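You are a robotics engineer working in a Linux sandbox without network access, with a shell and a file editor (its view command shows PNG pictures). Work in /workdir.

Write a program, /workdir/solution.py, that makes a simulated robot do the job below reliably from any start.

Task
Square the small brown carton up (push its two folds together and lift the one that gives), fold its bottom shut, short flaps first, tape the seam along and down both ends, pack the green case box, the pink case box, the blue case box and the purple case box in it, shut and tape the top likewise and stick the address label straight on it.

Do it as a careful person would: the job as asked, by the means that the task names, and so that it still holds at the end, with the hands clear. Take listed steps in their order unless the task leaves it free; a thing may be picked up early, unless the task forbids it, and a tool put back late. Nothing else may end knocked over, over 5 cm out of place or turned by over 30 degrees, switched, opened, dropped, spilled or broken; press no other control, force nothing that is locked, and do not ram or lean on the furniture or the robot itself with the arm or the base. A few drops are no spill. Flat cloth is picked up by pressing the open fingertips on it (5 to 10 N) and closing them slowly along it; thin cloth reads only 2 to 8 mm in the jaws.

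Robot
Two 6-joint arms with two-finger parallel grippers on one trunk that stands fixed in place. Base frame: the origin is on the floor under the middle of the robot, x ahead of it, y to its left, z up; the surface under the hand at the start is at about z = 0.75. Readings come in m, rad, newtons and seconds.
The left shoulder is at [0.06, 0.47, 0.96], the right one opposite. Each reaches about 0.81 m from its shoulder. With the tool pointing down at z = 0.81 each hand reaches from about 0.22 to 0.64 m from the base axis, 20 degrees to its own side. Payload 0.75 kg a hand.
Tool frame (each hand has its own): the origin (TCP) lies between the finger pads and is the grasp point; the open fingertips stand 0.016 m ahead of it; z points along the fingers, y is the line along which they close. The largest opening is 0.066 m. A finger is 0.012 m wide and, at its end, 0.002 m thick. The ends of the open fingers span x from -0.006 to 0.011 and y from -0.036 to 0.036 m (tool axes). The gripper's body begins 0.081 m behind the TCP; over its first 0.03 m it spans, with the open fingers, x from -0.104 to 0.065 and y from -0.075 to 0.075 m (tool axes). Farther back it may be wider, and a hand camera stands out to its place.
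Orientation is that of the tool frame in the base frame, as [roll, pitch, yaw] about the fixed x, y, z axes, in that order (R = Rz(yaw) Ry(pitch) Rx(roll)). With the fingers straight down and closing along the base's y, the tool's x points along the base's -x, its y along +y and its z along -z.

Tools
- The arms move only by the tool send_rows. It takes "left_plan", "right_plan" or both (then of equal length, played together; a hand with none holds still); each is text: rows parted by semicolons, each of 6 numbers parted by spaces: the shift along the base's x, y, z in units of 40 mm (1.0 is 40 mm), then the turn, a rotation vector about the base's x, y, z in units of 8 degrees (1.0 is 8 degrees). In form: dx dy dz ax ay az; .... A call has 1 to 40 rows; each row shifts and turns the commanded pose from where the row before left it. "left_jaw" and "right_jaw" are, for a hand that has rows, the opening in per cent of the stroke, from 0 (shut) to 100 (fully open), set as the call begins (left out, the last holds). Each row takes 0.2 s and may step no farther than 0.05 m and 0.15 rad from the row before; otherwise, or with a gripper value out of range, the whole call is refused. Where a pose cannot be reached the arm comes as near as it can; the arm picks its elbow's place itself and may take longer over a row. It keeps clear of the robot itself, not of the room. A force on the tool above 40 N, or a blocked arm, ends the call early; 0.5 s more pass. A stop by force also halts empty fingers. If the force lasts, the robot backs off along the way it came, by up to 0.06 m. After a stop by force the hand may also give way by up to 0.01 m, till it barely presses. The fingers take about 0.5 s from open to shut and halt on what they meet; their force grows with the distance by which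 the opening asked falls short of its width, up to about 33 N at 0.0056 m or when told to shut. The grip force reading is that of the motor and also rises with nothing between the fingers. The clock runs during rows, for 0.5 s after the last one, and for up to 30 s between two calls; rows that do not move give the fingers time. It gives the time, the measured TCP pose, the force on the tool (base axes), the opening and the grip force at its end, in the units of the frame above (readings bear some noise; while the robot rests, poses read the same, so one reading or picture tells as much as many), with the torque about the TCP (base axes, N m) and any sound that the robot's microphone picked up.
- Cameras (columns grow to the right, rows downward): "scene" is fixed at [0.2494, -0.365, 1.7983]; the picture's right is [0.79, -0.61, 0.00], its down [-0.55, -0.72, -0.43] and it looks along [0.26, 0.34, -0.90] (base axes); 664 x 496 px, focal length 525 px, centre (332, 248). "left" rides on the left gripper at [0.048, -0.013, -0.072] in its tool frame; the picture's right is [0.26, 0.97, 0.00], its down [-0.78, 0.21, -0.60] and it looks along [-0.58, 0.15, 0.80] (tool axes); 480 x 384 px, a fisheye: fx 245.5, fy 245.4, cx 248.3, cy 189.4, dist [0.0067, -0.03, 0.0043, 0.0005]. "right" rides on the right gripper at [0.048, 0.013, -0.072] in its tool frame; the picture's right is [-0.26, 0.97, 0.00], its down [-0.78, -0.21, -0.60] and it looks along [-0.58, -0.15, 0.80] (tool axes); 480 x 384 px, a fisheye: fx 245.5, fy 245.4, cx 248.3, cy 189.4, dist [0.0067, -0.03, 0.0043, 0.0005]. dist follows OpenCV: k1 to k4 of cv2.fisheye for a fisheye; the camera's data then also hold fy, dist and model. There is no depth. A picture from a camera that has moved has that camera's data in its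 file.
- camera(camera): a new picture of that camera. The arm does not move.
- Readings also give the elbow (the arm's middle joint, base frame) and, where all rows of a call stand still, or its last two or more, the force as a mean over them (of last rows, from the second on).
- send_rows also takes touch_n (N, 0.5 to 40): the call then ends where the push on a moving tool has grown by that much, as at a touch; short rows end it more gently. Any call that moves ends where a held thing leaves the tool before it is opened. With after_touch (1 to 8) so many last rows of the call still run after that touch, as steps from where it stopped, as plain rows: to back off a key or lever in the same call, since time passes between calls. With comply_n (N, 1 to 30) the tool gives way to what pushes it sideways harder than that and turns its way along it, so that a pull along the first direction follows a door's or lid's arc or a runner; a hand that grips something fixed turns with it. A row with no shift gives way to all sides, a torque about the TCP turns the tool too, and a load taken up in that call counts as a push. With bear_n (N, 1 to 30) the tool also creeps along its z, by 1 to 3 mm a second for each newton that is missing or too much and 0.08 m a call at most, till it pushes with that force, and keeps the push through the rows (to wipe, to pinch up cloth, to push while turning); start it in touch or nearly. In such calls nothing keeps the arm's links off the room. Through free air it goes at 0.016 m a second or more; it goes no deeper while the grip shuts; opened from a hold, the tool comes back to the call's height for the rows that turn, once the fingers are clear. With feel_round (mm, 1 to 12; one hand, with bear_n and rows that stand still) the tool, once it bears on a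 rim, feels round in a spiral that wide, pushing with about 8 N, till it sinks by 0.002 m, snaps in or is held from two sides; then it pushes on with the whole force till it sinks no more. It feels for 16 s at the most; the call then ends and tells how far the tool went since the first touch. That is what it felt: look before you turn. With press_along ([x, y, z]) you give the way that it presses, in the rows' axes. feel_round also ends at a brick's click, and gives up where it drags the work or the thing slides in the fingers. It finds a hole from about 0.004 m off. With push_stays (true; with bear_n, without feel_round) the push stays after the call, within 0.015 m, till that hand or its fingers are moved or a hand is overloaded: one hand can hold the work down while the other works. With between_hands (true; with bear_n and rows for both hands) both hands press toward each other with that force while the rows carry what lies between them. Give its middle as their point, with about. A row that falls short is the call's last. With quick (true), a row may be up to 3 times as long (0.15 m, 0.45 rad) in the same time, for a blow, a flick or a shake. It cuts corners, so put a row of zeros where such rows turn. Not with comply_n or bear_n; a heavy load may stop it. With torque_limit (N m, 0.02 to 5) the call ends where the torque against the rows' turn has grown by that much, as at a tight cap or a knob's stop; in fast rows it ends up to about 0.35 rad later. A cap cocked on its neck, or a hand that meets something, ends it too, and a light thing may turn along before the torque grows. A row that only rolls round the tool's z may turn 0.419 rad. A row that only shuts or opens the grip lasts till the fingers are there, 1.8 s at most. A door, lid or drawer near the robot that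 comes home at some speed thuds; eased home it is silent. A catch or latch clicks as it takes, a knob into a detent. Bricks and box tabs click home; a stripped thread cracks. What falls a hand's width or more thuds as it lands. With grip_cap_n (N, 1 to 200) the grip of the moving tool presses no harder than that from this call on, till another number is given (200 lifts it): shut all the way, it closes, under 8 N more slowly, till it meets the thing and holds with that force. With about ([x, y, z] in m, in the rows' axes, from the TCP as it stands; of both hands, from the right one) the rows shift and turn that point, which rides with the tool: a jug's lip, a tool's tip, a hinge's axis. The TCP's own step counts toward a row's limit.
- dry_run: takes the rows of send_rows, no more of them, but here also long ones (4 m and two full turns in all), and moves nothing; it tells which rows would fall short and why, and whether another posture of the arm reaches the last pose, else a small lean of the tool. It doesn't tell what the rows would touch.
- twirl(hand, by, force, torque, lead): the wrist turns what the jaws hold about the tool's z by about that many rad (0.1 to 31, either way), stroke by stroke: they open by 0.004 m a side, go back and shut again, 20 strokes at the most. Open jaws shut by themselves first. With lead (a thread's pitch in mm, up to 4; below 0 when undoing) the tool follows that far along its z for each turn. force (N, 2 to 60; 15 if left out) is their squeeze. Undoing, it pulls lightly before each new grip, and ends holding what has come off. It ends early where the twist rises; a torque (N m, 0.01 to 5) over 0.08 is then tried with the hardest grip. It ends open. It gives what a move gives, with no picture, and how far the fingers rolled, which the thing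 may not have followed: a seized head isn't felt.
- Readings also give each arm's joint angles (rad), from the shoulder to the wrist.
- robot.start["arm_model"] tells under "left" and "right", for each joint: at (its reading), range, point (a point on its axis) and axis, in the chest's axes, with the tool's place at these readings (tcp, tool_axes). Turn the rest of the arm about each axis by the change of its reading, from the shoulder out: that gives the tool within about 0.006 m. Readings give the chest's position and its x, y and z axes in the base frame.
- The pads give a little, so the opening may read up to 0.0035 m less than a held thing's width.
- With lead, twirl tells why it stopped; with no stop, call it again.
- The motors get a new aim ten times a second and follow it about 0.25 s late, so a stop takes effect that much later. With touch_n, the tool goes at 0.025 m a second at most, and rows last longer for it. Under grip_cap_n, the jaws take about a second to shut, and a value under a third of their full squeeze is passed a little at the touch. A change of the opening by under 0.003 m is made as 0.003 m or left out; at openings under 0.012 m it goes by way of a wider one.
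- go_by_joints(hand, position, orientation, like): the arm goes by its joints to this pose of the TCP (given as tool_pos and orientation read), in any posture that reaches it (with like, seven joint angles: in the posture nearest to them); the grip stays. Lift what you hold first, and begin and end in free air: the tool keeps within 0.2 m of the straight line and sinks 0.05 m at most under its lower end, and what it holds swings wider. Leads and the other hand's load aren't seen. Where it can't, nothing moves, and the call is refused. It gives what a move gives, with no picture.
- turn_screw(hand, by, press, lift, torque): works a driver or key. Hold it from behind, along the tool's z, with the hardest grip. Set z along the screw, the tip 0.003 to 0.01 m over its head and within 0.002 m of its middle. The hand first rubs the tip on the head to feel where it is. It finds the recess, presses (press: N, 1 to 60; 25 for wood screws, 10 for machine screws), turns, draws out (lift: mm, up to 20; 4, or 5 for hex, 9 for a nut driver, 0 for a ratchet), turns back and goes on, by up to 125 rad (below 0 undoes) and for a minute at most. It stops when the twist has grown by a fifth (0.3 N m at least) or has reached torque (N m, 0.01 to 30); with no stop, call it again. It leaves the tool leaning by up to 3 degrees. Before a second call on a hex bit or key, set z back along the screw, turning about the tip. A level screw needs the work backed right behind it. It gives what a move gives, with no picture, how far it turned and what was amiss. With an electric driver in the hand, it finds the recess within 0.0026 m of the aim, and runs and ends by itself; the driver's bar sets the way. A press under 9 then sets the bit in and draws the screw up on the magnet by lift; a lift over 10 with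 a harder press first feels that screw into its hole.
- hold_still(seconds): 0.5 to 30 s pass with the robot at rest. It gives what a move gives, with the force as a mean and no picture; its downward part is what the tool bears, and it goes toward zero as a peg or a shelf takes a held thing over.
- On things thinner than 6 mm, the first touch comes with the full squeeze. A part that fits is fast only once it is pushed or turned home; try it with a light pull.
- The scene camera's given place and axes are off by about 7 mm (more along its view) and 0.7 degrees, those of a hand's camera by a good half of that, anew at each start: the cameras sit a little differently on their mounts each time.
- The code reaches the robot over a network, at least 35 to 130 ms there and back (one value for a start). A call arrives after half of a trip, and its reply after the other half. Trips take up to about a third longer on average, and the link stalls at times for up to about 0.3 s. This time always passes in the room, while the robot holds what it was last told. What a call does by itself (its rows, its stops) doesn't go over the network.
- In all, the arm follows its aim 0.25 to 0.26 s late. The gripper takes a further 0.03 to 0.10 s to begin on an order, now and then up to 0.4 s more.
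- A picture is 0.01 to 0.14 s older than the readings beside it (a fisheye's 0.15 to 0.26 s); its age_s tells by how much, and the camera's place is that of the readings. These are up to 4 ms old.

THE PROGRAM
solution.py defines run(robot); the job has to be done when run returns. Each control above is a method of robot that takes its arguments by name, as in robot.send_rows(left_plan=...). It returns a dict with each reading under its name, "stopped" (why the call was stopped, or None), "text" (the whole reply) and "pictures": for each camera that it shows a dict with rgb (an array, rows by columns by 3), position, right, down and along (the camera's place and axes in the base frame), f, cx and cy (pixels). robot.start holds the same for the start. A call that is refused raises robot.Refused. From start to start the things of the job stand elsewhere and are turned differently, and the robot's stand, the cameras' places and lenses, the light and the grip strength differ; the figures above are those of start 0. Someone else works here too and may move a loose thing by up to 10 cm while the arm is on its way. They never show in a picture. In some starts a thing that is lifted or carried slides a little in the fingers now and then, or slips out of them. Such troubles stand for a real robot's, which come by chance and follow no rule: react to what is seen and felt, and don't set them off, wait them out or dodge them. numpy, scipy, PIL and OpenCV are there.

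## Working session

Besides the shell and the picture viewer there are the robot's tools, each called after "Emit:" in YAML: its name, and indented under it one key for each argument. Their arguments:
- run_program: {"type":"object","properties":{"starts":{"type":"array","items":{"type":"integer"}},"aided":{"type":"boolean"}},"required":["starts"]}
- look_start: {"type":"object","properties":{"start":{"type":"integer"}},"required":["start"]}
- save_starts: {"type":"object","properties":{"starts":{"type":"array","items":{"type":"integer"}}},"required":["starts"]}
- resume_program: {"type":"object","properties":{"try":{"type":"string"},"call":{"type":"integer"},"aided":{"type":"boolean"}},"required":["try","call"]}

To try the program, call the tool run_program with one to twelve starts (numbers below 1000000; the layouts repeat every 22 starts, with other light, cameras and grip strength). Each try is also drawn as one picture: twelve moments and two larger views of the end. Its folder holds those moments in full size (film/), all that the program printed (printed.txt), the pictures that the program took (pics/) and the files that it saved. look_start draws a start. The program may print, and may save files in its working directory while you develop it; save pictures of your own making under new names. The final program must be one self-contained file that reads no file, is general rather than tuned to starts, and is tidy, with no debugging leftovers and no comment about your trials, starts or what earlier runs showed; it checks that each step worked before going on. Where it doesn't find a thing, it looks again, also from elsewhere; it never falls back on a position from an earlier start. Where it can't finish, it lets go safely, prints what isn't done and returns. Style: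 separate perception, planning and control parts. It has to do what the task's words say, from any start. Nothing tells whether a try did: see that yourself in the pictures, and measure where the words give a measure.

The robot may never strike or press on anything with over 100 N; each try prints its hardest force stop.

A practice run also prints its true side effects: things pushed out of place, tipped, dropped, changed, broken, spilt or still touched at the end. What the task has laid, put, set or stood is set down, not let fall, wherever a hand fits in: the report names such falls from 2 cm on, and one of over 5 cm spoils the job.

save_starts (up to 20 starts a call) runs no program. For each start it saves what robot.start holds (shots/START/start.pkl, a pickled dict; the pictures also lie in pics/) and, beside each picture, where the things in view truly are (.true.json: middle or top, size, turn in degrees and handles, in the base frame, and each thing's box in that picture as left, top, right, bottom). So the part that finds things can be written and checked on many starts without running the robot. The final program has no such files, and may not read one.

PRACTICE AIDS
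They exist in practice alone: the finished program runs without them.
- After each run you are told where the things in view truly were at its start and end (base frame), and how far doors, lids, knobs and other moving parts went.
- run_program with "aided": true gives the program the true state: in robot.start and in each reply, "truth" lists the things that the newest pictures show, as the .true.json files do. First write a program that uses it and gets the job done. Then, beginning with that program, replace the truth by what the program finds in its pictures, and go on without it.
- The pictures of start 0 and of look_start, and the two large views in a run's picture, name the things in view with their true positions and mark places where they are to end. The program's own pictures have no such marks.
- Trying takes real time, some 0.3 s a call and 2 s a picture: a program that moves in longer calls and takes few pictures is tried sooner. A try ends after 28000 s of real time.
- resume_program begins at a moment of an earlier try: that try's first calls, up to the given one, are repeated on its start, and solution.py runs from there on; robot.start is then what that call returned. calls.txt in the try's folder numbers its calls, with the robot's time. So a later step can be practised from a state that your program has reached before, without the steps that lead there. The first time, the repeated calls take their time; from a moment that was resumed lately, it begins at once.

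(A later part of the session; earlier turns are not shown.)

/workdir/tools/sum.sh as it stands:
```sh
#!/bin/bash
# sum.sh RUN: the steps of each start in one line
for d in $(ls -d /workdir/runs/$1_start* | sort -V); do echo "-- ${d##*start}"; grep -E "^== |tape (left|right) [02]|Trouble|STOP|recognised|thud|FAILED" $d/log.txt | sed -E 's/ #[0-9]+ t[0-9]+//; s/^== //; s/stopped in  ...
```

Emit:
run_program:
  starts: [66,67,68,70,71,73,74,76,86]

```text
start 66: the program ran to its end; ended at 1583 s after 861 calls; force stops 0; side effects: none; picture: runs/112_start66/film.png
truly, at the start (base frame, m): green case box middle [0.535, 0.256, 0.769], turned -120.0 degrees; small brown carton inside top [0.453, -0.054, 0.838], turned -92.0 degrees; pink case box middle [0.374, 0.186, 0.769], turned 5.0 degrees; blue case box middle [0.501, 0.141, 0.769], turned 14.0 degrees; purple case box middle [0.69, -0.155, 0.769], turned 26.0 degrees; address label middle [0.655, 0.1, 0.825], turned -76.0 degrees; small brown carton back bottom flap middle [0.397, -0.222, 0.762], turned to 0.0 degrees (shut 90.0, open 0.0); small brown carton front bottom flap middle [0.404, -0.052, 0.752], turned to 0.0 degrees (shut 90.0, open 0.0); small brown carton left bottom flap middle [0.41, -0.017, 0.759], turned to 0.0 degrees (shut 90.0, open 0.0); small brown carton back wall middle [0.491, -0.225, 0.762], turned to 178.0 degrees (shut 90.0, open 0.0); small brown carton left wall middle [0.5, -0.021, 0.759], turned to 2.0 degrees (shut 90.0, open 0.0); small brown carton back top flap middle [0.585, -0.229, 0.762], turned to 0.0 degrees (shut 90.0, open 0.0); small brown carton front top flap middle [0.592, -0.06, 0.752], turned to 0.0 degrees (shut 90.0, open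 0.0); small brown carton left top flap middle [0.589, -0.024, 0.759], turned to 0.0 degrees (shut 90.0, open 0.0); label feeder middle [0.68, 0.106, 0.787], turned -76.0 degrees
truly, at the end (base frame, m): small brown carton middle [0.481, -0.081, 0.802], turned -35.0 degrees; address label middle [0.408, -0.189, 0.855], turned -126.0 degrees; red tape gun middle [0.487, -0.502, 0.779], turned 5.0 degrees
truly, parts that move: small brown carton back bottom flap turns from 90 (shut) to 0 (open) degrees: 0 at the start, -1.3 to 90.3 on the way, 90 at the end; small brown carton front bottom flap turns from 90 (shut) to 0 (open) degrees: 0 at the start, 0 to 90.3 on the way, 90 at the end; small brown carton left bottom flap turns from 90 (shut) to 0 (open) degrees: 0 at the start, 0 to 135.7 on the way, 89.7 at the end; small brown carton back wall turns from 90 (shut) to 0 (open) degrees: 178 at the start, 45 to 178 on the way, 92.2 at the end; small brown carton left wall turns from 90 (shut) to 0 (open) degrees: 2 at the start, 2 to 135 on the way, 87.8 at the end; small brown carton back top flap turns from 90 (shut) to 0 (open) degrees: 0 at the start, 0 to 90.3 on the way, 90.3 at the end; small brown carton front top flap turns from 90 (shut) to 0 (open) degrees: 0 at the start, -0.5 to 90.3 on the way, 90.2 at the end; small brown carton left top flap turns from 90 (shut) to 0 (open) degrees: 0 at the start, 0 to 126.9 on the way, 90 at the end
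Trouble at "bottom short": the flaps have not come out as they should
END #861 t1583 skew -0.5

start 67: the program ran to its end; ended at 2748 s after 1611 calls; force stops 0; side effects: none; picture: runs/112_start67/film.png
truly, at the start (base frame, m): green case box middle [0.346, 0.102, 0.769], turned -41.0 degrees; small brown carton inside top [0.435, -0.085, 0.838], turned -90.0 degrees; pink case box middle [0.376, 0.24, 0.769], turned 170.0 degrees; blue case box middle [0.487, 0.139, 0.769], turned 90.0 degrees; purple case box middle [0.692, -0.273, 0.769], turned -83.0 degrees; address label middle [0.625, 0.16, 0.825], turned -90.0 degrees; small brown carton left bottom flap middle [0.39, -0.05, 0.759], turned to 0.0 degrees (shut 90.0, open 0.0); small brown carton front bottom flap middle [0.386, -0.085, 0.752], turned to 0.0 degrees (shut 90.0, open 0.0); small brown carton back bottom flap middle [0.386, -0.255, 0.762], turned to 0.0 degrees (shut 90.0, open 0.0); small brown carton left wall middle [0.48, -0.05, 0.759], turned to 2.0 degrees (shut 90.0, open 0.0); small brown carton back wall middle [0.48, -0.255, 0.762], turned to 178.0 degrees (shut 90.0, open 0.0); label feeder middle [0.651, 0.16, 0.787], turned -90.0 degrees; small brown carton left top flap middle [0.57, -0.05, 0.759], turned to 0.0 degrees (shut 90.0, open 0.0)
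truly, at the end (base frame, m): small brown carton middle [0.476, -0.082, 0.802], turned -34.0 degrees; address label middle [0.625, 0.16, 0.825], turned -90.0 degrees; small brown carton back top flap middle [0.408, -0.193, 0.853], turned to 90.3 degrees (shut 90.0, open 0.0)
truly, parts that move: small brown carton left bottom flap turns from 90 (shut) to 0 (open) degrees: 0 at the start, 0 to 137.9 on the way, 89.7 at the end; small brown carton front bottom flap turns from 90 (shut) to 0 (open) degrees: 0 at the start, 0 to 90.3 on the way, 90 at the end; small brown carton back bottom flap turns from 90 (shut) to 0 (open) degrees: 0 at the start, -6 to 90.3 on the way, 90 at the end; small brown carton left wall turns from 90 (shut) to 0 (open) degrees: 2 at the start, 2 to 135 on the way, 87.8 at the end; small brown carton back wall turns from 90 (shut) to 0 (open) degrees: 178 at the start, 45 to 178 on the way, 92.2 at the end; small brown carton left top flap turns from 90 (shut) to 0 (open) degrees: 0 at the start, 0 to 127.8 on the way, 90 at the end; small brown carton front top flap turns from 90 (shut) to 0 (open) degrees: 0 at the start, -1.1 to 90.3 on the way, 90.3 at the end; small brown carton back top flap turns from 90 (shut) to 0 (open) degrees: 0 at the start, -0.6 to 90.3 on the way, 90.3 at the end
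Trouble at "square": the carton has not come out as it should
Trouble at "top tape": stopped in row 2 (right hand): the held thing left the tool; the commanded pose is now the measured one
Trouble at "recover": not found: gun
Trouble at "recover": not found: gun
Trouble at "recover": not found: gun
Trouble at "recover": not found: gun
Trouble at "recover": not found: gun
Trouble at "recover": not found: gun
Trouble at "recover": not found: gun
Trouble at "recover": not found: gun
Trouble at "recover": not found: gun
Trouble at "recover": not found: gun
Trouble at "recover": not found: gun
Trouble at "recover": not found: gun
FAILED recover #1611 Trouble('not found: gun')

start 68: the program ran to its end; ended at 2585 s after 1574 calls; force stops 0; side effects: none; picture: runs/112_start68/film.png
truly, at the start (base frame, m): small brown carton middle [0.47, -0.055, 0.752], turned -107.0 degrees; green case box middle [0.392, 0.154, 0.769], turned 98.0 degrees; small brown carton inside top [0.427, -0.042, 0.838], turned -107.0 degrees; pink case box middle [0.309, 0.292, 0.769], turned 46.0 degrees; blue case box middle [0.506, 0.171, 0.769], turned 63.0 degrees; purple case box middle [0.628, -0.281, 0.769], turned 67.0 degrees; address label middle [0.65, 0.155, 0.825], turned -60.0 degrees; small brown carton back bottom flap middle [0.331, -0.191, 0.762], turned to 0.0 degrees (shut 90.0, open 0.0); small brown carton back wall middle [0.421, -0.218, 0.762], turned to 178.0 degrees (shut 90.0, open 0.0); small brown carton front bottom flap middle [0.38, -0.028, 0.752], turned to 0.0 degrees (shut 90.0, open 0.0); small brown carton left bottom flap middle [0.394, 0.004, 0.759], turned to 0.0 degrees (shut 90.0, open 0.0); small brown carton left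 wall middle [0.48, -0.022, 0.759], turned to 2.0 degrees (shut 90.0, open 0.0); small brown carton back top flap middle [0.511, -0.245, 0.762], turned to 0.0 degrees (shut 90.0, open 0.0); small brown carton front top flap middle [0.56, -0.082, 0.752], turned to 0.0 degrees (shut 90.0, open 0.0); small brown carton left top flap middle [0.566, -0.048, 0.759], turned to 0.0 degrees (shut 90.0, open 0.0); label feeder middle [0.673, 0.168, 0.787], turned -60.0 degrees
truly, at the end (base frame, m): small brown carton middle [0.485, -0.084, 0.802], turned -35.0 degrees; address label middle [0.41, -0.19, 0.855], turned -126.0 degrees; red tape gun middle [0.431, -0.441, 0.779], turned 9.0 degrees
truly, parts that move: small brown carton back bottom flap turns from 90 (shut) to 0 (open) degrees: 0 at the start, -4.2 to 90.3 on the way, 90 at the end; small brown carton back wall turns from 90 (shut) to 0 (open) degrees: 178 at the start, 45 to 178 on the way, 92.2 at the end; small brown carton front bottom flap turns from 90 (shut) to 0 (open) degrees: 0 at the start, 0 to 90.3 on the way, 90 at the end; small brown carton left bottom flap turns from 90 (shut) to 0 (open) degrees: 0 at the start, 0 to 136.8 on the way, 89.7 at the end; small brown carton left wall turns from 90 (shut) to 0 (open) degrees: 2 at the start, 2 to 135 on the way, 87.8 at the end; small brown carton back top flap turns from 90 (shut) to 0 (open) degrees: 0 at the start, 0 to 90.3 on the way, 90.2 at the end; small brown carton front top flap turns from 90 (shut) to 0 (open) degrees: 0 at the start, -0.6 to 90.3 on the way, 90.2 at the end; small brown carton left top flap turns from 90 (shut) to 0 (open) degrees: 0 at the start, 0 to 125.2 on the way, 89.9 at the end
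Trouble at "slide to top short": the right arm finds no free way
END #1574 t2584 skew -0.2

start 70: the program ran to its end; ended at 1624 s after 851 calls; force stops 0; side effects: none; picture: runs/112_start70/film.png
truly, at the start (base frame, m): small brown carton middle [0.423, -0.273, 0.752], turned -83.0 degrees; green case box middle [0.354, -0.101, 0.769], turned -177.0 degrees; small brown carton inside top [0.379, -0.279, 0.838], turned -83.0 degrees; pink case box middle [0.322, 0.063, 0.769], turned -89.0 degrees; blue case box middle [0.494, 0.013, 0.769], turned -60.0 degrees; purple case box middle [0.634, -0.129, 0.769], turned -96.0 degrees; address label middle [0.611, 0.042, 0.825], turned -78.0 degrees; small brown carton back bottom flap middle [0.352, -0.454, 0.762], turned to 0.0 degrees (shut 90.0, open 0.0); small brown carton front bottom flap middle [0.33, -0.285, 0.752], turned to 0.0 degrees (shut 90.0, open 0.0); small brown carton back wall middle [0.445, -0.442, 0.762], turned to 178.0 degrees (shut 90.0, open 0.0); small brown carton left bottom flap middle [0.33, -0.25, 0.759], turned to 0.0 degrees (shut 90.0, open 0.0); small brown carton left wall middle [0.419, -0.239, 0.759], turned to 2.0 degrees (shut 90.0, open 0.0); small brown carton back top flap middle [0.538, -0.43, 0.762], turned to 0.0 degrees (shut 90.0, open 0.0); small brown carton front top flap middle [0.516, -0.262, 0.752], turned to 0.0 degrees (shut 90.0, open 0.0); small brown carton left top flap middle [0.508, -0.227, 0.759], turned to 0.0 degrees (shut 90.0, open 0.0); label feeder middle [0.636, 0.047, 0.787], turned -78.0 degrees
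truly, at the end (base frame, m): small brown carton middle [0.482, -0.082, 0.802], turned -35.0 degrees; address label middle [0.41, -0.192, 0.855], turned -127.0 degrees; red tape gun middle [0.439, -0.646, 0.779], turned 1.0 degrees
truly, parts that move: small brown carton back bottom flap turns from 90 (shut) to 0 (open) degrees: 0 at the start, -4.6 to 90.3 on the way, 90 at the end; small brown carton front bottom flap turns from 90 (shut) to 0 (open) degrees: 0 at the start, 0 to 90.3 on the way, 90 at the end; small brown carton back wall turns from 90 (shut) to 0 (open) degrees: 178 at the start, 45 to 178 on the way, 92.2 at the end; small brown carton left bottom flap turns from 90 (shut) to 0 (open) degrees: 0 at the start, 0 to 136.3 on the way, 89.7 at the end; small brown carton left wall turns from 90 (shut) to 0 (open) degrees: 2 at the start, 2 to 135 on the way, 87.8 at the end; small brown carton back top flap turns from 90 (shut) to 0 (open) degrees: 0 at the start, 0 to 90.3 on the way, 90.3 at the end; small brown carton front top flap turns from 90 (shut) to 0 (open) degrees: 0 at the start, -2.2 to 90.3 on the way, 90.2 at the end; small brown carton left top flap turns from 90 (shut) to 0 (open) degrees: 0 at the start, 0 to 127.9 on the way, 90 at the end
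END #851 t1624 skew -1.6

start 71: the program ran to its end; ended at 1478 s after 794 calls; force stops 0; side effects: none; picture: runs/112_start71/film.png
truly, at the start (base frame, m): small brown carton middle [0.417, -0.055, 0.752], turned -91.0 degrees; green case box middle [0.323, 0.17, 0.769], turned -17.0 degrees; small brown carton inside top [0.372, -0.055, 0.838], turned -91.0 degrees; pink case box middle [0.305, 0.282, 0.769], turned -92.0 degrees; blue case box middle [0.47, 0.201, 0.769], turned -138.0 degrees; purple case box middle [0.638, 0.11, 0.769], turned 177.0 degrees; address label middle [0.623, 0.223, 0.825], turned -84.0 degrees; small brown carton left bottom flap middle [0.328, -0.019, 0.759], turned to 0.0 degrees (shut 90.0, open 0.0); small brown carton front bottom flap middle [0.323, -0.054, 0.752], turned to 0.0 degrees (shut 90.0, open 0.0); small brown carton left wall middle [0.417, -0.02, 0.759], turned to 2.0 degrees (shut 90.0, open 0.0); small brown carton back bottom flap middle [0.321, -0.224, 0.762], turned to 0.0 degrees (shut 90.0, open 0.0); small brown carton back wall middle [0.414, -0.225, 0.762], turned to 178.0 degrees (shut 90.0, open 0.0); small brown carton left top flap middle [0.507, -0.022, 0.759], turned to 0.0 degrees (shut 90.0, open 0.0); small brown carton front top flap middle [0.511, -0.057, 0.752], turned to 0.0 degrees (shut 90.0, open 0.0); small brown carton back top flap middle [0.508, -0.227, 0.762], turned to 0.0 degrees (shut 90.0, open 0.0)
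truly, at the end (base frame, m): small brown carton middle [0.488, -0.088, 0.802], turned -37.0 degrees; address label middle [0.411, -0.192, 0.855], turned -127.0 degrees; red tape gun middle [0.445, -0.449, 0.779], turned 7.0 degrees
truly, parts that move: small brown carton left bottom flap turns from 90 (shut) to 0 (open) degrees: 0 at the start, 0 to 136.8 on the way, 89.7 at the end; small brown carton front bottom flap turns from 90 (shut) to 0 (open) degrees: 0 at the start, 0 to 90.3 on the way, 90 at the end; small brown carton left wall turns from 90 (shut) to 0 (open) degrees: 2 at the start, 2 to 135 on the way, 88.1 at the end; small brown carton back bottom flap turns from 90 (shut) to 0 (open) degrees: 0 at the start, -2.6 to 90.3 on the way, 90 at the end; small brown carton back wall turns from 90 (shut) to 0 (open) degrees: 178 at the start, 45 to 178 on the way, 91.9 at the end; small brown carton left top flap turns from 90 (shut) to 0 (open) degrees: 0 at the start, 0 to 125.6 on the way, 90 at the end; small brown carton front top flap turns from 90 (shut) to 0 (open) degrees: 0 at the start, -0.4 to 90.3 on the way, 90.2 at the end; small brown carton back top flap turns from 90 (shut) to 0 (open) degrees: 0 at the start, 0 to 90.3 on the way, 90.3 at the end
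END #794 t1477 skew 0.2

start 73: the program ran to its end; ended at 265 s after 179 calls; force stops 0; side effects: order purple is still touched; picture: runs/112_start73/film.png
truly, at the start (base frame, m): small brown carton middle [0.464, 0.007, 0.752], turned -103.0 degrees; green case box middle [0.406, 0.201, 0.769], turned 83.0 degrees; small brown carton inside top [0.42, 0.017, 0.838], turned -103.0 degrees; pink case box middle [0.347, 0.336, 0.769], turned -52.0 degrees; blue case box middle [0.53, 0.302, 0.769], turned -89.0 degrees; purple case box middle [0.649, -0.228, 0.769], turned 103.0 degrees; address label middle [0.632, 0.248, 0.825], turned -113.0 degrees; small brown carton front bottom flap middle [0.372, 0.027, 0.752], turned to 0.0 degrees (shut 90.0, open 0.0); small brown carton left bottom flap middle [0.384, 0.061, 0.759], turned to 0.0 degrees (shut 90.0, open 0.0); small brown carton back bottom flap middle [0.335, -0.138, 0.762], turned to 0.0 degrees (shut 90.0, open 0.0); small brown carton left wall middle [0.472, 0.041, 0.759], turned to 2.0 degrees (shut 90.0, open 0.0); small brown carton back wall middle [0.427, -0.159, 0.762], turned to 178.0 degrees (shut 90.0, open 0.0); small brown carton front top flap middle [0.556, -0.013, 0.752], turned to 0.0 degrees (shut 90.0, open 0.0); small brown carton left top flap middle [0.559, 0.022, 0.759], turned to 0.0 degrees (shut 90.0, open 0.0); small brown carton back top flap middle [0.519, -0.179, 0.762], turned to 0.0 degrees (shut 90.0, open 0.0); label feeder middle [0.656, 0.237, 0.787], turned -113.0 degrees
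truly, at the end (base frame, m): small brown carton middle [0.433, -0.012, 0.752], turned -96.0 degrees; green case box middle [0.542, 0.437, 0.769], turned 177.0 degrees; small brown carton inside top [0.389, -0.008, 0.838], turned -96.0 degrees; pink case box middle [0.403, 0.439, 0.769], turned -5.0 degrees; blue case box middle [0.404, 0.557, 0.769], turned -165.0 degrees; purple case box middle [0.622, -0.277, 0.994], turned 103.0 degrees; address label middle [0.632, 0.248, 0.825], turned -113.0 degrees; red tape gun middle [0.499, -0.403, 0.779], turned 5.0 degrees; leaflet middle [0.82, -0.166, 0.883], turned -92.0 degrees; small brown carton back top flap middle [0.509, -0.191, 0.762], turned to 0.0 degrees (shut 90.0, open 0.0); small brown carton back wall middle [0.416, -0.181, 0.762], turned to 178.0 degrees (shut 90.0, open 0.0); small brown carton front top flap middle [0.527, -0.022, 0.752], turned to 0.0 degrees (shut 90.0, open 0.0); small brown carton left top flap middle [0.527, 0.013, 0.759], turned to 0.0 degrees (shut 90.0, open 0.0); small brown carton back bottom flap middle [0.322, -0.171, 0.762], turned to 0.0 degrees (shut 90.0, open 0.0); small brown carton left wall middle [0.437, 0.023, 0.759], turned to 2.0 degrees (shut 90.0, open 0.0)
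truly, parts that move: small brown carton front bottom flap turns from 90 (shut) to 0 (open) degrees: 0 at the start, 0 to 0 on the way, 0 at the end; small brown carton left bottom flap turns from 90 (shut) to 0 (open) degrees: 0 at the start, 0 to 0 on the way, 0 at the end; small brown carton back bottom flap turns from 90 (shut) to 0 (open) degrees: 0 at the start, 0 to 0 on the way, 0 at the end; small brown carton left wall turns from 90 (shut) to 0 (open) degrees: 2 at the start, 2 to 2 on the way, 2 at the end; small brown carton back wall turns from 90 (shut) to 0 (open) degrees: 178 at the start, 178 to 178 on the way, 178 at the end; small brown carton front top flap turns from 90 (shut) to 0 (open) degrees: 0 at the start, 0 to 0 on the way, 0 at the end; small brown carton left top flap turns from 90 (shut) to 0 (open) degrees: 0 at the start, 0 to 0 on the way, 0 at the end; small brown carton back top flap turns from 90 (shut) to 0 (open) degrees: 0 at the start, 0 to 0 on the way, 0 at the end
Trouble at "clear purple": the right hand has no room for the next move
Trouble at "recover": the right hand has no room for the next move
Trouble at "recover": the right hand has no room for the next move
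Trouble at "recover": the right hand has no room for the next move
Trouble at "recover": the right hand has no room for the next move
Trouble at "recover": the right hand has no room for the next move
Trouble at "recover": the right hand has no room for the next move
Trouble at "recover": the right hand has no room for the next move
Trouble at "recover": the right hand has no room for the next move
Trouble at "recover": the right hand has no room for the next move
Trouble at "recover": the right hand has no room for the next move
Trouble at "recover": the right hand has no room for the next move
Trouble at "recover": the right hand has no room for the next move
Trouble at "recover": the right hand has no room for the next move
FAILED recover #179 NoRoom('the right hand has no room for the next move')

start 74: the program ran to its end; ended at 1611 s after 825 calls; force stops 0; side effects: none; picture: runs/112_start74/film.png
truly, at the start (base frame, m): green case box middle [0.451, 0.189, 0.769], turned -3.0 degrees; small brown carton inside top [0.437, -0.008, 0.838], turned -107.0 degrees; pink case box middle [0.299, 0.241, 0.769], turned -93.0 degrees; blue case box middle [0.458, 0.324, 0.769], turned 115.0 degrees; purple case box middle [0.654, -0.245, 0.769], turned -114.0 degrees; address label middle [0.601, 0.209, 0.825], turned -69.0 degrees; small brown carton back bottom flap middle [0.341, -0.157, 0.762], turned to 0.0 degrees (shut 90.0, open 0.0); small brown carton back wall middle [0.431, -0.184, 0.762], turned to 178.0 degrees (shut 90.0, open 0.0); small brown carton front bottom flap middle [0.39, 0.006, 0.752], turned to 0.0 degrees (shut 90.0, open 0.0); small brown carton left bottom flap middle [0.403, 0.038, 0.759], turned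 to 0.0 degrees (shut 90.0, open 0.0); small brown carton left wall middle [0.49, 0.013, 0.759], turned to 2.0 degrees (shut 90.0, open 0.0); small brown carton back top flap middle [0.521, -0.21, 0.762], turned to 0.0 degrees (shut 90.0, open 0.0); small brown carton front top flap middle [0.57, -0.048, 0.752], turned to 0.0 degrees (shut 90.0, open 0.0); small brown carton left top flap middle [0.576, -0.013, 0.759], turned to 0.0 degrees (shut 90.0, open 0.0); label feeder middle [0.625, 0.218, 0.787], turned -69.0 degrees; red tape gun middle [0.449, -0.453, 0.779], turned 5.0 degrees
truly, at the end (base frame, m): small brown carton middle [0.48, -0.082, 0.802], turned -35.0 degrees; address label middle [0.406, -0.189, 0.855], turned -126.0 degrees; red tape gun middle [0.448, -0.45, 0.779], turned 8.0 degrees
truly, parts that move: small brown carton back bottom flap turns from 90 (shut) to 0 (open) degrees: 0 at the start, -3.5 to 90.3 on the way, 90 at the end; small brown carton back wall turns from 90 (shut) to 0 (open) degrees: 178 at the start, 45 to 178 on the way, 92.2 at the end; small brown carton front bottom flap turns from 90 (shut) to 0 (open) degrees: 0 at the start, 0 to 90.3 on the way, 90 at the end; small brown carton left bottom flap turns from 90 (shut) to 0 (open) degrees: 0 at the start, 0 to 136.8 on the way, 89.7 at the end; small brown carton left wall turns from 90 (shut) to 0 (open) degrees: 2 at the start, 2 to 135 on the way, 87.8 at the end; small brown carton back top flap turns from 90 (shut) to 0 (open) degrees: 0 at the start, 0 to 90.3 on the way, 90.3 at the end; small brown carton front top flap turns from 90 (shut) to 0 (open) degrees: 0 at the start, -0.5 to 90.3 on the way, 90.2 at the end; small brown carton left top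 flap turns from 90 (shut) to 0 (open) degrees: 0 at the start, 0 to 127.6 on the way, 90 at the end
Trouble at "stand": the carton has not come out as it should
END #825 t1610 skew -0.5

start 76: the program ran to its end; ended at 1710 s after 925 calls; force stops 0; side effects: none; picture: runs/112_start76/film.png
truly, at the start (base frame, m): green case box middle [0.376, 0.189, 0.769], turned -57.0 degrees; small brown carton inside top [0.45, -0.041, 0.838], turned -98.0 degrees; pink case box middle [0.411, 0.342, 0.769], turned 22.0 degrees; blue case box middle [0.493, 0.157, 0.769], turned -77.0 degrees; purple case box middle [0.672, -0.129, 0.769], turned 75.0 degrees; address label middle [0.607, 0.192, 0.825], turned -71.0 degrees; small brown carton back bottom flap middle [0.379, -0.203, 0.762], turned to 0.0 degrees (shut 90.0, open 0.0); small brown carton front bottom flap middle [0.401, -0.034, 0.752], turned to 0.0 degrees (shut 90.0, open 0.0); small brown carton left bottom flap middle [0.409, 0.0, 0.759], turned to 0.0 degrees (shut 90.0, open 0.0); small brown carton back wall middle [0.472, -0.215, 0.762], turned to 178.0 degrees (shut 90.0, open 0.0); small brown carton left wall middle [0.499, -0.012, 0.759], turned to 2.0 degrees (shut 90.0, open 0.0); small brown carton back top flap middle [0.565, -0.227, 0.762], turned to 0.0 degrees (shut 90.0, open 0.0); small brown carton front top flap middle [0.587, -0.059, 0.752], turned to 0.0 degrees (shut 90.0, open 0.0); small brown carton left top flap middle [0.588, -0.023, 0.759], turned to 0.0 degrees (shut 90.0, open 0.0); label feeder middle [0.631, 0.201, 0.787], turned -71.0 degrees
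truly, at the end (base frame, m): small brown carton middle [0.482, -0.088, 0.802], turned -37.0 degrees; address label middle [0.407, -0.192, 0.855], turned -127.0 degrees
truly, parts that move: small brown carton back bottom flap turns from 90 (shut) to 0 (open) degrees: 0 at the start, -3.9 to 90.3 on the way, 90 at the end; small brown carton front bottom flap turns from 90 (shut) to 0 (open) degrees: 0 at the start, 0 to 90.3 on the way, 90 at the end; small brown carton left bottom flap turns from 90 (shut) to 0 (open) degrees: 0 at the start, 0 to 136.5 on the way, 89.7 at the end; small brown carton back wall turns from 90 (shut) to 0 (open) degrees: 178 at the start, 45 to 178 on the way, 92.2 at the end; small brown carton left wall turns from 90 (shut) to 0 (open) degrees: 2 at the start, 2 to 135 on the way, 87.8 at the end; small brown carton back top flap turns from 90 (shut) to 0 (open) degrees: 0 at the start, 0 to 90.3 on the way, 90.2 at the end; small brown carton front top flap turns from 90 (shut) to 0 (open) degrees: 0 at the start, -0.4 to 90.3 on the way, 90.2 at the end; small brown carton left top flap turns from 90 (shut) to 0 (open) degrees: 0 at the start, 0 to 122.8 on the way, 90 at the end
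END #925 t1710 skew 0.2

start 86: the program ran to its end; ended at 1792 s after 989 calls; force stops 0; side effects: none; picture: runs/112_start86/film.png
truly, at the start (base frame, m): small brown carton middle [0.427, -0.187, 0.752], turned -83.0 degrees; green case box middle [0.603, -0.073, 0.769], turned -84.0 degrees; small brown carton inside top [0.382, -0.193, 0.838], turned -83.0 degrees; pink case box middle [0.295, 0.065, 0.769], turned 91.0 degrees; blue case box middle [0.377, 0.007, 0.769], turned 85.0 degrees; purple case box middle [0.615, -0.221, 0.769], turned -99.0 degrees; address label middle [0.566, 0.077, 0.825], turned -62.0 degrees; small brown carton left bottom flap middle [0.333, -0.163, 0.759], turned to 0.0 degrees (shut 90.0, open 0.0); small brown carton front bottom flap middle [0.333, -0.198, 0.752], turned to 0.0 degrees (shut 90.0, open 0.0); small brown carton left wall middle [0.423, -0.152, 0.759], turned to 2.0 degrees (shut 90.0, open 0.0); small brown carton back bottom flap middle [0.353, -0.367, 0.762], turned to 0.0 degrees (shut 90.0, open 0.0); small brown carton back wall middle [0.446, -0.356, 0.762], turned to 178.0 degrees (shut 90.0, open 0.0); small brown carton left top flap middle [0.512, -0.142, 0.759], turned to 0.0 degrees (shut 90.0, open 0.0); small brown carton front top flap middle [0.52, -0.176, 0.752], turned to 0.0 degrees (shut 90.0, open 0.0); small brown carton back top flap middle [0.54, -0.345, 0.762], turned to 0.0 degrees (shut 90.0, open 0.0); label feeder middle [0.589, 0.09, 0.787], turned -62.0 degrees
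truly, at the end (base frame, m): small brown carton middle [0.476, -0.079, 0.802], turned -35.0 degrees; address label middle [0.407, -0.187, 0.855], turned -120.0 degrees; red tape gun middle [0.387, -0.607, 0.779], turned 4.0 degrees
truly, parts that move: small brown carton left bottom flap turns from 90 (shut) to 0 (open) degrees: 0 at the start, 0 to 135.4 on the way, 89.7 at the end; small brown carton front bottom flap turns from 90 (shut) to 0 (open) degrees: 0 at the start, 0 to 90.3 on the way, 90 at the end; small brown carton left wall turns from 90 (shut) to 0 (open) degrees: 2 at the start, 2 to 135 on the way, 87.8 at the end; small brown carton back bottom flap turns from 90 (shut) to 0 (open) degrees: 0 at the start, -6.5 to 90.3 on the way, 90 at the end; small brown carton back wall turns from 90 (shut) to 0 (open) degrees: 178 at the start, 45 to 178 on the way, 92.2 at the end; small brown carton left top flap turns from 90 (shut) to 0 (open) degrees: 0 at the start, 0 to 127.9 on the way, 90 at the end; small brown carton front top flap turns from 90 (shut) to 0 (open) degrees: 0 at the start, -0.7 to 90.3 on the way, 90.3 at the end; small brown carton back top flap turns from 90 (shut) to 0 (open) degrees: 0 at the start, -3.3 to 90.3 on the way, 90.3 at the end
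END #989 t1792 skew 4.0
```

```bash
cd /workdir; tools/sum.sh 112 | cut -c1-1500; echo; sed -n '/== gun2/,$p' runs/112_start67/log.txt | head -40 | cut -c1-200
```

```text
-- 66
survey c_green c_pink c_blue flat flat2 c_purple c_purple2 square stand recognised 3 3 [ 0.4 -0.11 0. -3.48 0. -1.51 82. 0.75 82.46 0.14] Trouble at "bottom short": the flaps have not come out as they should b_short recognised 5 1 [ 0.4 -0.11 0. -3.7 0. -1.11 82.47 49.13 83.93 -0.68] recover b_fork b_long >b_tape gun b_tape gun_back 0.06 0.06 b_inspect >flip flip green pink blue purple >top_short top_short top_fork top_long >top_tape gun2 top_tape gun_back2 0.084 0.084 top_inspect peel label label_inspect 
-- 67
survey c_pink c_blue c_green flat c_purple c_purple2 c_purple3 recognised 2 1 [ 0.43 -0.2 0. -0.1 -90. -87.51 0. 0. 0. 0. ] Trouble at "square": the carton has not come out as it should square recognised 2 1 [ 0.43 -0.2 0. -0.02 -90. -88.07 0. 0. 0. 0. ] recognised 2 3 [ 0.43 -0.2 0. -0.08 -90. -87.77 0. 0. 0. 0. ] recover square2 stand b_short b_fork b_long >b_tape gun b_tape gun_back 0.06 0.062 b_inspect >flip flip green pink blue purple >top_short top_short top_fork top_long >top_tape gun2 top_tape gun_back2 0.04 0.084 top_inspect gun3 top_tape2 gun_back3 0.04 0.084 top_inspect2 gun4 #1002 STOP (right hand): left Trouble at "top tape": (right hand): left top_tape3 Trouble at "recover": not found: gun recover2 recognised 7 1 [ 0.43 -0.16 0. 55.09 0. 2.41 86.22 41.6 88.03 55.37] recognised 8 3 [ 0.43 -0.16 0. 55.09 0. 2.1 89.96 89.2 90.25 86.81] Trouble at "recover": not found: gun recover3 recognised 7 1 [ 0.43 -0.16 0. 55.08 0. 2.4 86.25 41.59 88.03 55.35] recognised 8 3 [ 0.43 -0.16 0. 55.09 0. 2.04 89.73 89.4 90.58 86.84] Trouble at "recover": not found: gun recover4 recognised 7 1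 [ 0.43 -0.16 0. 55.07 0. 2.38 86.3 41.59 88. 55.34] recognised 8 3 [ 0.43 -0.16 0. 55.09 0. 2.09 89.59 88.79 90.29 86.32] Trouble at "recover": not found: gun recover5 recognised 1 1 [ 0.43 -0.16 0. 55.19 0. 2.04 4.09 -1.42 10.3 12.57] Trouble at "recover": not found: gun recover6 recognised 1 1 [ 0.43 -0.16 0. 55.19 0. 2. 4. -1.55 10.28 12.56] Trouble at "recover": not found: gun recover7 rec
-- 68
survey c_pink c_blue c_green flat flat2 c_purple c_purple2 square stand b_short b_fork b_long >b_tape gun b_tape gun_back 0.04 0.062 b_inspect gun2 b_tape2 gun_back2 0.06 0.062 b_inspect2 >flip flip green pink blue purple Trouble at "slide to top short": the right arm finds no free way >top_short recover top_short top_fork top_long >top_tape gun3 top_tape gun_back3 0.042 0.084 top_inspect gun4 top_tape2 gun_back4 0.04 0.084 top_inspect2 gun5 top_tape3 top_tape4 top_tape5 gun_back5 0.042 0.084 top_inspect3 peel label label_inspect 
-- 70
survey c_pink c_blue c_green flat c_purple c_purple2 square stand b_short b_fork b_long >b_tape gun b_tape gun_back 0.06 0.06 b_inspect #404 STOP (right hand): left >flip >flip2 flip green pink blue purple >top_short top_short top_fork top_long >top_tape gun2 top_tape gun_back2 0.084 0.084 top_inspect peel label label_inspect 
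-- 71
survey c_pink c_blue c_green c_purple square stand b_short b_fork b_long >b_tape gun b_tape gun_back 0.062 0.062 b_inspect >flip flip green pink blue purple >top_short top_short top_fork top_long >top_tape gun2 top_tape gun_back2 0.084 0.084 top_inspect peel label label_inspect 
-- 73
survey c_pink c_blue c_green flat c_purple Trouble at "clear purple": the right hand has no room for the next move c_purple2 Trouble at "recover": the right hand has no room for the next move recover Trouble at "recover": the right hand has no room for the next move recover2 Trouble at "recover": the right hand has no room for the next move recover3 Trouble at "recover": the right hand has no room for the next move recover4 Trouble at "recover": the right hand has no room for the next move recover5 Trouble at "recover": the right hand has no room for the next move recover6 Trouble at "recover": the right hand has no room for the next move recover7 Trouble at "recover": the right hand has no room for the next move recover8 Trouble at "recover": the right hand has no room for the next move recover9 Trouble at "recover": the right hand has no room for the next move recover10 Trouble at "recover": the right hand has no room for the next move recover11 Trouble at "recover": the right hand has no room for the next move recover12 Trouble at "recover": the right hand has no room for the next move recover13 FAILED recover #179 NoRoom('the right hand has no room for the next move') 
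-- 74
survey c_blue c_pink c_green flat c_purple c_purple2 flat2 square recognised 5 1 [ 0.39 -0.12 0. -4.52 -90. -13.18 0.27 -0.29 0.22 -0.01] Trouble at "stand": the carton has not come out as it should stand recover b_short b_fork b_long >b_tape gun b_tape gun_back 0.06 0.06 b_inspect >flip flip green pink blue purple >top_short top_short top_fork top_long >top_tape gun2 top_tape gun_back2 0.084 0.084 top_inspect peel label label_inspect 
-- 76
survey c_pink c_green c_blue flat flat2 c_purple c_purple2 square stand b_short b_fork b_long >b_tape gun b_tape gun_back 0.062 0.062 b_inspect >flip flip green pink blue purple >top_short top_short top_fork top_long >top_tape gun2 top_tape gun_back2 0.04 0.084 top_inspect gun3 top_tape2 gun_back3 0.084 0.084 top_inspect2 peel label label_inspect 
-- 86
survey c_pink c_blue flat c_green c_purple c_green2 c_green3 square stand b_short b_fork b_long >b_tape gun b_tape gun_back 0.06 0.06 b_inspect >flip flip >green green pink blue purple >top_short top_short top_fork top_long >top_tape gun2 top_tape gun_back2 0.04 0.084 top_inspect gun3 top_tape2 gun_back3 0.084 0.084 top_inspect2 peel label label_inspect 

== gun2 #700 t1381
  #715 heard rip
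  #717 heard rip
  #718 heard rip
  #723 heard rip
  #724 heard rip
  #725 heard rip
  #735 heard rip
  #736 heard rip, rip
  #737 heard rip
  #738 heard rip
  #749 heard rip
  #799 heard snap
    est [ 430 -161  804] yaw 55.2 roll 0 sh 2.1 up [90 90 90 89]
== top_tape #804 t1509
    est [ 430 -161  804] yaw 55.2 roll 0 sh 2.1 up [90 90 90 89]
== gun_back2 #820 t1549
   tape scene top 1.0
   tape left 0 0.04
   tape left top 1.0
   tape right 2 0.084
   tape right top None
    est [ 430 -161  804] yaw 55.0 roll 0 sh 2.3 up [90 90 90 89]
== top_inspect #830 t1568
   #832 look right gun!
   #835 look right gun!
    est [ 430 -161  804] yaw 55.0 roll 0 sh 2.3 up [90 90 90 89]
== gun3 #842 t1591
  #859 heard rip
  #860 heard rip
  #861 heard rip
  #866 heard rip
  #867 heard rip
  #868 heard rip
  #876 heard rip
  #877 heard rip
  #878 heard rip
  #879 heard rip
  #891 heard rip
  #940 heard snap
```

```bash
cd /workdir && ls exp; cat tools/rips.py
```

```text
bt.py
cal.py
drop.py
e1.py
e10.py
e11.py
e12.py
e13.py
e14.py
e15.py
e16.py
e17.py
e18.py
e19.py
e2.py
e20.py
e21.py
e22.py
e23.py
e24.py
e25.py
e26.py
e27.py
e28.py
e29.py
e3.py
e30.py
e31.py
e32.py
e33.py
e34.py
e35.py
e36.py
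e37.py
e4.py
e5.py
e6.py
e7.py
e8.py
e9.py
gb.py
gt.py
snap.py
x1.py
x2.py
x3.py
x4.py
x5.py
x6.py
x7.py
x8.py
x9.py
import sys,re,glob
for d in sorted(sum([glob.glob('/workdir/runs/%s_start*'%r) for r in sys.argv[1:]],[])):
    L=open(d+'/log.txt').read().split('\n'); last=0; ev=[]
    cams={int(l.split()[0]) for l in open(d+'/calls.txt') if 'camera' in l and l.split()[0].isdigit()}
    for l in L:
        m=re.match(r'== (\S+) #(\d+)',l)
        if m:
            if re.match(r'(bottom|top)_tape',m[1]):
                e=dict(ev); print(d.split('/')[-1][:3],d.split('start')[-1].rjust(2),m[1][:1]+m[1][-1].strip('e').ljust(1),''.join('c' if k in cams else e.get(k,'.') for k in range(last+1,int(m[2]))))
            last=int(m[2]); ev=[]
        m=re.match(r'\s+#(\d+) heard (.*)',l)
        if m: ev.append((int(m[1]),'B' if 'rip' in m[2] and 'snap' in m[2] else 'r' if 'rip' in m[2] else 'S' if 'snap' in m[2] else '?'))
```

```bash
cd /workdir && sed -n '/== gun4/,/recover2/p' runs/112_start67/log.txt | head -30 | cut -c1-200; sed -n '995,1006p' runs/112_start67/calls.txt | cut -c1-220; ls runs/112_start67/pics | grep png | awk -F_ '$1>980 && $1<1012' | tr '\n' ' '; cat tools/pc.py
```

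```text
== gun4 #983 t1800
  #1002 STOP stopped in row 2 (right hand): the held thing left the tool; the commanded pose is now the
   at #1002 _send:1297 < move:1325 < _roll:2460 < _up_first_wall:2475
   #1002  |L tip 361 -109 863 e(3 2 1) F(-1 3 2) g65.9 |R tip 546 -220 995 e(0 0 0) F(1 0 1) g0.0
    est [ 430 -161  804] yaw 55.1 roll 0 sh 2.3 up [90 90 90 89]
Trouble at "top tape": stopped in row 2 (right hand): the held thing left the tool; the commanded pose is now the measured one
== top_tape3 #1003 t1831
   at #1058 search:1511 < recover:2824
   #1058 
    est [ 430 -161  804] yaw 55.1 roll 0 sh 2.3 up [90 86 92 81]
Trouble at "recover": not found: gun
== recover2 #1059 t1922
995 1822.8 s send_rows
996 1822.9 s camera
997 1825.4 s send_rows
998 1826.3 s send_rows
999 1827.0 s send_rows
1000 1827.8 s send_rows
1001 1829.2 s send_rows
1002 1830.8 s send_rows
1003 1830.9 s camera
1004 1832.5 s send_rows
1005 1834.5 s send_rows
1006 1837.1 s send_rows
1001_right.png 1004_scene.png 1006_right.png 1007_scene.png 1010_right.png 1011_scene.png 983_right.png 993_scene.png 994_scene.png 995_scene.png 998_left.png """pc.py RUN cols scale call... : pictures nearest to those call numbers -> view/a.png"""
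import sys,glob,os,cv2,numpy as np
d=glob.glob('/workdir/runs/%s*'%sys.argv[1])[0]; cols=int(sys.argv[2]); sc=float(sys.argv[3])
cam=[int(l.split()[0]) for l in open(d+'/calls.txt') if l.split()[0].isdigit() and 'camera' in l]
pics=sorted([f for f in glob.glob(d+'/pics/*.png') if not os.path.basename(f).startswith('000')],key=lambda f:int(os.path.basename(f).split('_')[0]))
cam=cam[-len(pics):]; ims=[]
for n in sys.argv[4:]:
    k=int(np.argmin(np.abs(np.array(cam)-int(n)))); im=cv2.resize(cv2.imread(pics[k]),None,fx=sc,fy=sc,interpolation=cv2.INTER_AREA if sc<1 else cv2.INTER_CUBIC); cv2.putText(im,str(cam[k]),(4,14),0,.5,(0,0,255),1); ims.append(im)
h=max(i.shape[0] for i in ims); w=max(i.shape[1] for i in ims); ims=[np.pad(i,((0,h-i.shape[0]),(0,w-i.shape[1]),(0,0))) for i in ims]
ims+=[ims[0]*0]*(-len(ims)%cols); cv2.imwrite('/workdir/view/a.png',np.vstack([np.hstack(ims[i:i+cols]) for i in range(0,len(ims),cols)]))
```

```bash
cd /workdir && python3 tools/rips.py 105 110 112; python3 tools/pc.py 112_start67 3 0.8 995 996 1003 1030 1040 1058
```

```text
105 12 b  .c...c..c.c....r.rr...rrr....r...rrrr.....c.c..r..r...S....
105 12 t  .c.....c..c.c..rr.r...rrr........rrrr.....c.c..r...r..S....
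105 17 b  .c...c...c.c.....rr.....rrr........rrrrr....c.c..r.r......c.c..r..r...S....
105 17 t  .c.....c..c.c.....rr.r...rrr.......rrrr.....c.c..r.r.r..S....
105 18 b  .c...c...c.c.r..rr...rrr........rrrr.....c.c..r.r.r..S....
105 18 t  .c.....c..c.c..rr.r...rrr.......rrrr.....c.c..r.r.r..S....
105 19 b  .c....c..c.c.r..rr...rrr.........rrrr.....c.c...........c.c....rr...S....
105 19 t  .c...c..c.c.....rrr....rrr.........rrrr.....c.c...r..r..S....
105 20 b  .c...c...c.c.....r.rr...rrr........rrrr.....c.c..r..r...S....
105 20 t  .c.....c..c.c....rr.r...rrr........rrrrr....c.c..r...r..S....
105 21 b  .c.....c...c.c.....r.rr...rrr........rrrrr....c.c..r..r...S....
105 21 t  .c....c..c.c.....rr.r...rrr.......rrrr.....c.c..r..r...S....
110 47 b  .c...c...c.c.r..r.r..rrr..........rrrr.....c.c....r......c.c.....r...S....
110 47 t  .c...c..c.c.....rrr....rrr.......rrrr.....c.c...r..r..S....
110 59 b  .c.....c..c.c..r.r.r...rrr........rrrr.....c.c...r..r..S....
110 59 t  .c...c..c.c..r..rr...rrr..........rrrr.....c.c..r........c.c.....r.B.S....
110 60 b  .c...c...c.c....r..rr...rrr..........rrrr.....c.c...r...r..S....
110 60 t  .c.....c..c.c....rr.rr....rr..........rrrr.....c.c..r...r..S....
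110 61 b  .c.....c...c.c.r..r....rrr........rrrr.....c.c..r..r...S....
110 61 t  .c...c..c.c...rr.r...rrr........rrrr.....c.c..r.r.r..S....
110 62 b  .c...c...c.c.....rr.r...rrr........rrrr.....c.c..r..r...S....
110 62 t  .c.....c..c.c.....rr.r...rrr........rrrrr....c.c..r..r.B.S....
110 63 b  .c...c..c.c..rr.....rrr.........rrrr.....c.c....rr...S....
110 63 t  .c.....c..c.c.....rr.r...rrr.......rrrr.....c.c..r...r..S....
110 64 b  .c...c...c.c....rr....rrr........rrrr.....c.c..r..r...S....
110 64 t  .c.....c..c.c.....rr.....rrr..........rrrr.....c.c..r...r..S....
110 65 b  .c...c...c.c...rr.r...rrr..........rrrr.....c.c..r..r...S....
110 65 t  .c.....c..c.c...rr.r...rrr........rrrr.....c.c..r...r..S....
112 66 b  .c...c...c.c....r.r....rrr.r......rrrr.....c.c..r.r......c.c...rr......c.c..r..r...S....
112 66 t  .c...c..c.c...r.r.r...rrr.........rrrr.....c.c...r....r.S....
112 67 b  .c...c...c.c....rr.r...rrr........rrrr.....c.c..r..r...S....
112 67 t  .c.....c..c.c.r.rr....rrr.........rrrr.....c.c..r........c.c...........c.c...........c.c..........S....
112 67 t2 .c...c..c.c.....rrr....rrr.......rrrr.....c.c...r.......c.c...........c.c...........c.c..........S....
112 67 t3 .c.....c..c.c......
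112 68 b  .c....c...c.c....rr.....rrr........rrrr.....c.c..r........c.c...........c.c...........c.c..........S....
112 68 b2 .c.....c...c.c....r.r.....rrr........rrrr.....c.c...........c.c......r..S....
112 68 t  .c...c..c.c.....rr.....rrr........rrrr.....c.c..r........c.c...........c.c...........c.c..........S....
112 68 t2 .c.....c..c.c......r.....rrr..........rrrr.....c.c...........c.c...r.......c.c...........c.c..........S....
112 68 t3 .c...c..c.c.....r.......c.c......r.....rrr........rrrr.....c.c...........c.c...........c.c...........c.c..........S....
112 68 t4 ...c....c..c.c.....r.r....rrr..........rrrr.....c.c...........c.c...........c.c...........c.c..........S....
112 68 t5 ...c...c..c.c.....r.......c.cS....r.r...rrr.........rrrr.....c.c...r.......c.c...........c.c...........c.c..........S....
112 70 b  .c.....c..c.c..r.rr...rrr.......rrrrr.....c.c..r..r...S....
112 70 t  .c....c..c.c.....r.rr...rrr..........rrrr.....c.c..rr..r..S....
112 71 b  .c.....c...c.c.....rr.....rrr..........rrrrr....c.c..r..r...S....
112 71 t  .c.....c..c.c.....rr.r...rrr..........rrrrr....c.c..r..rB..S....
112 74 b  .c...c..c.c..rr.r...rrr..........rrrr.....c.c...r.r...S....
112 74 t  .c...c..c.c....rr.r...rrr........rrrr.....c.c..r...r..S....
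112 76 b  .c....c..c.c.r.rr....rrr........rrrr.....c.c..r..r...S....
112 76 t  .c.....c..c.c.....rr..r..rrr..........rrrr.....c.c..r........c.c........B.S....
112 76 t2 .c...c..c.c.....rr.....rrr..........rrrrr....c.c..r..rB..S....
112 86 b  .c...c...c.c.r.r.r...rrr..........rrrr.....c.c...r.r...S....
112 86 t  .c...c..c.c..r.r.r...rrr.......rrrr.....c.c..r........c.c...........c.c...........c.c..........S....
112 86 t2 .c...c..c.c.....rrr....rrr.......rrrr.....c.c...r..r..S....
```

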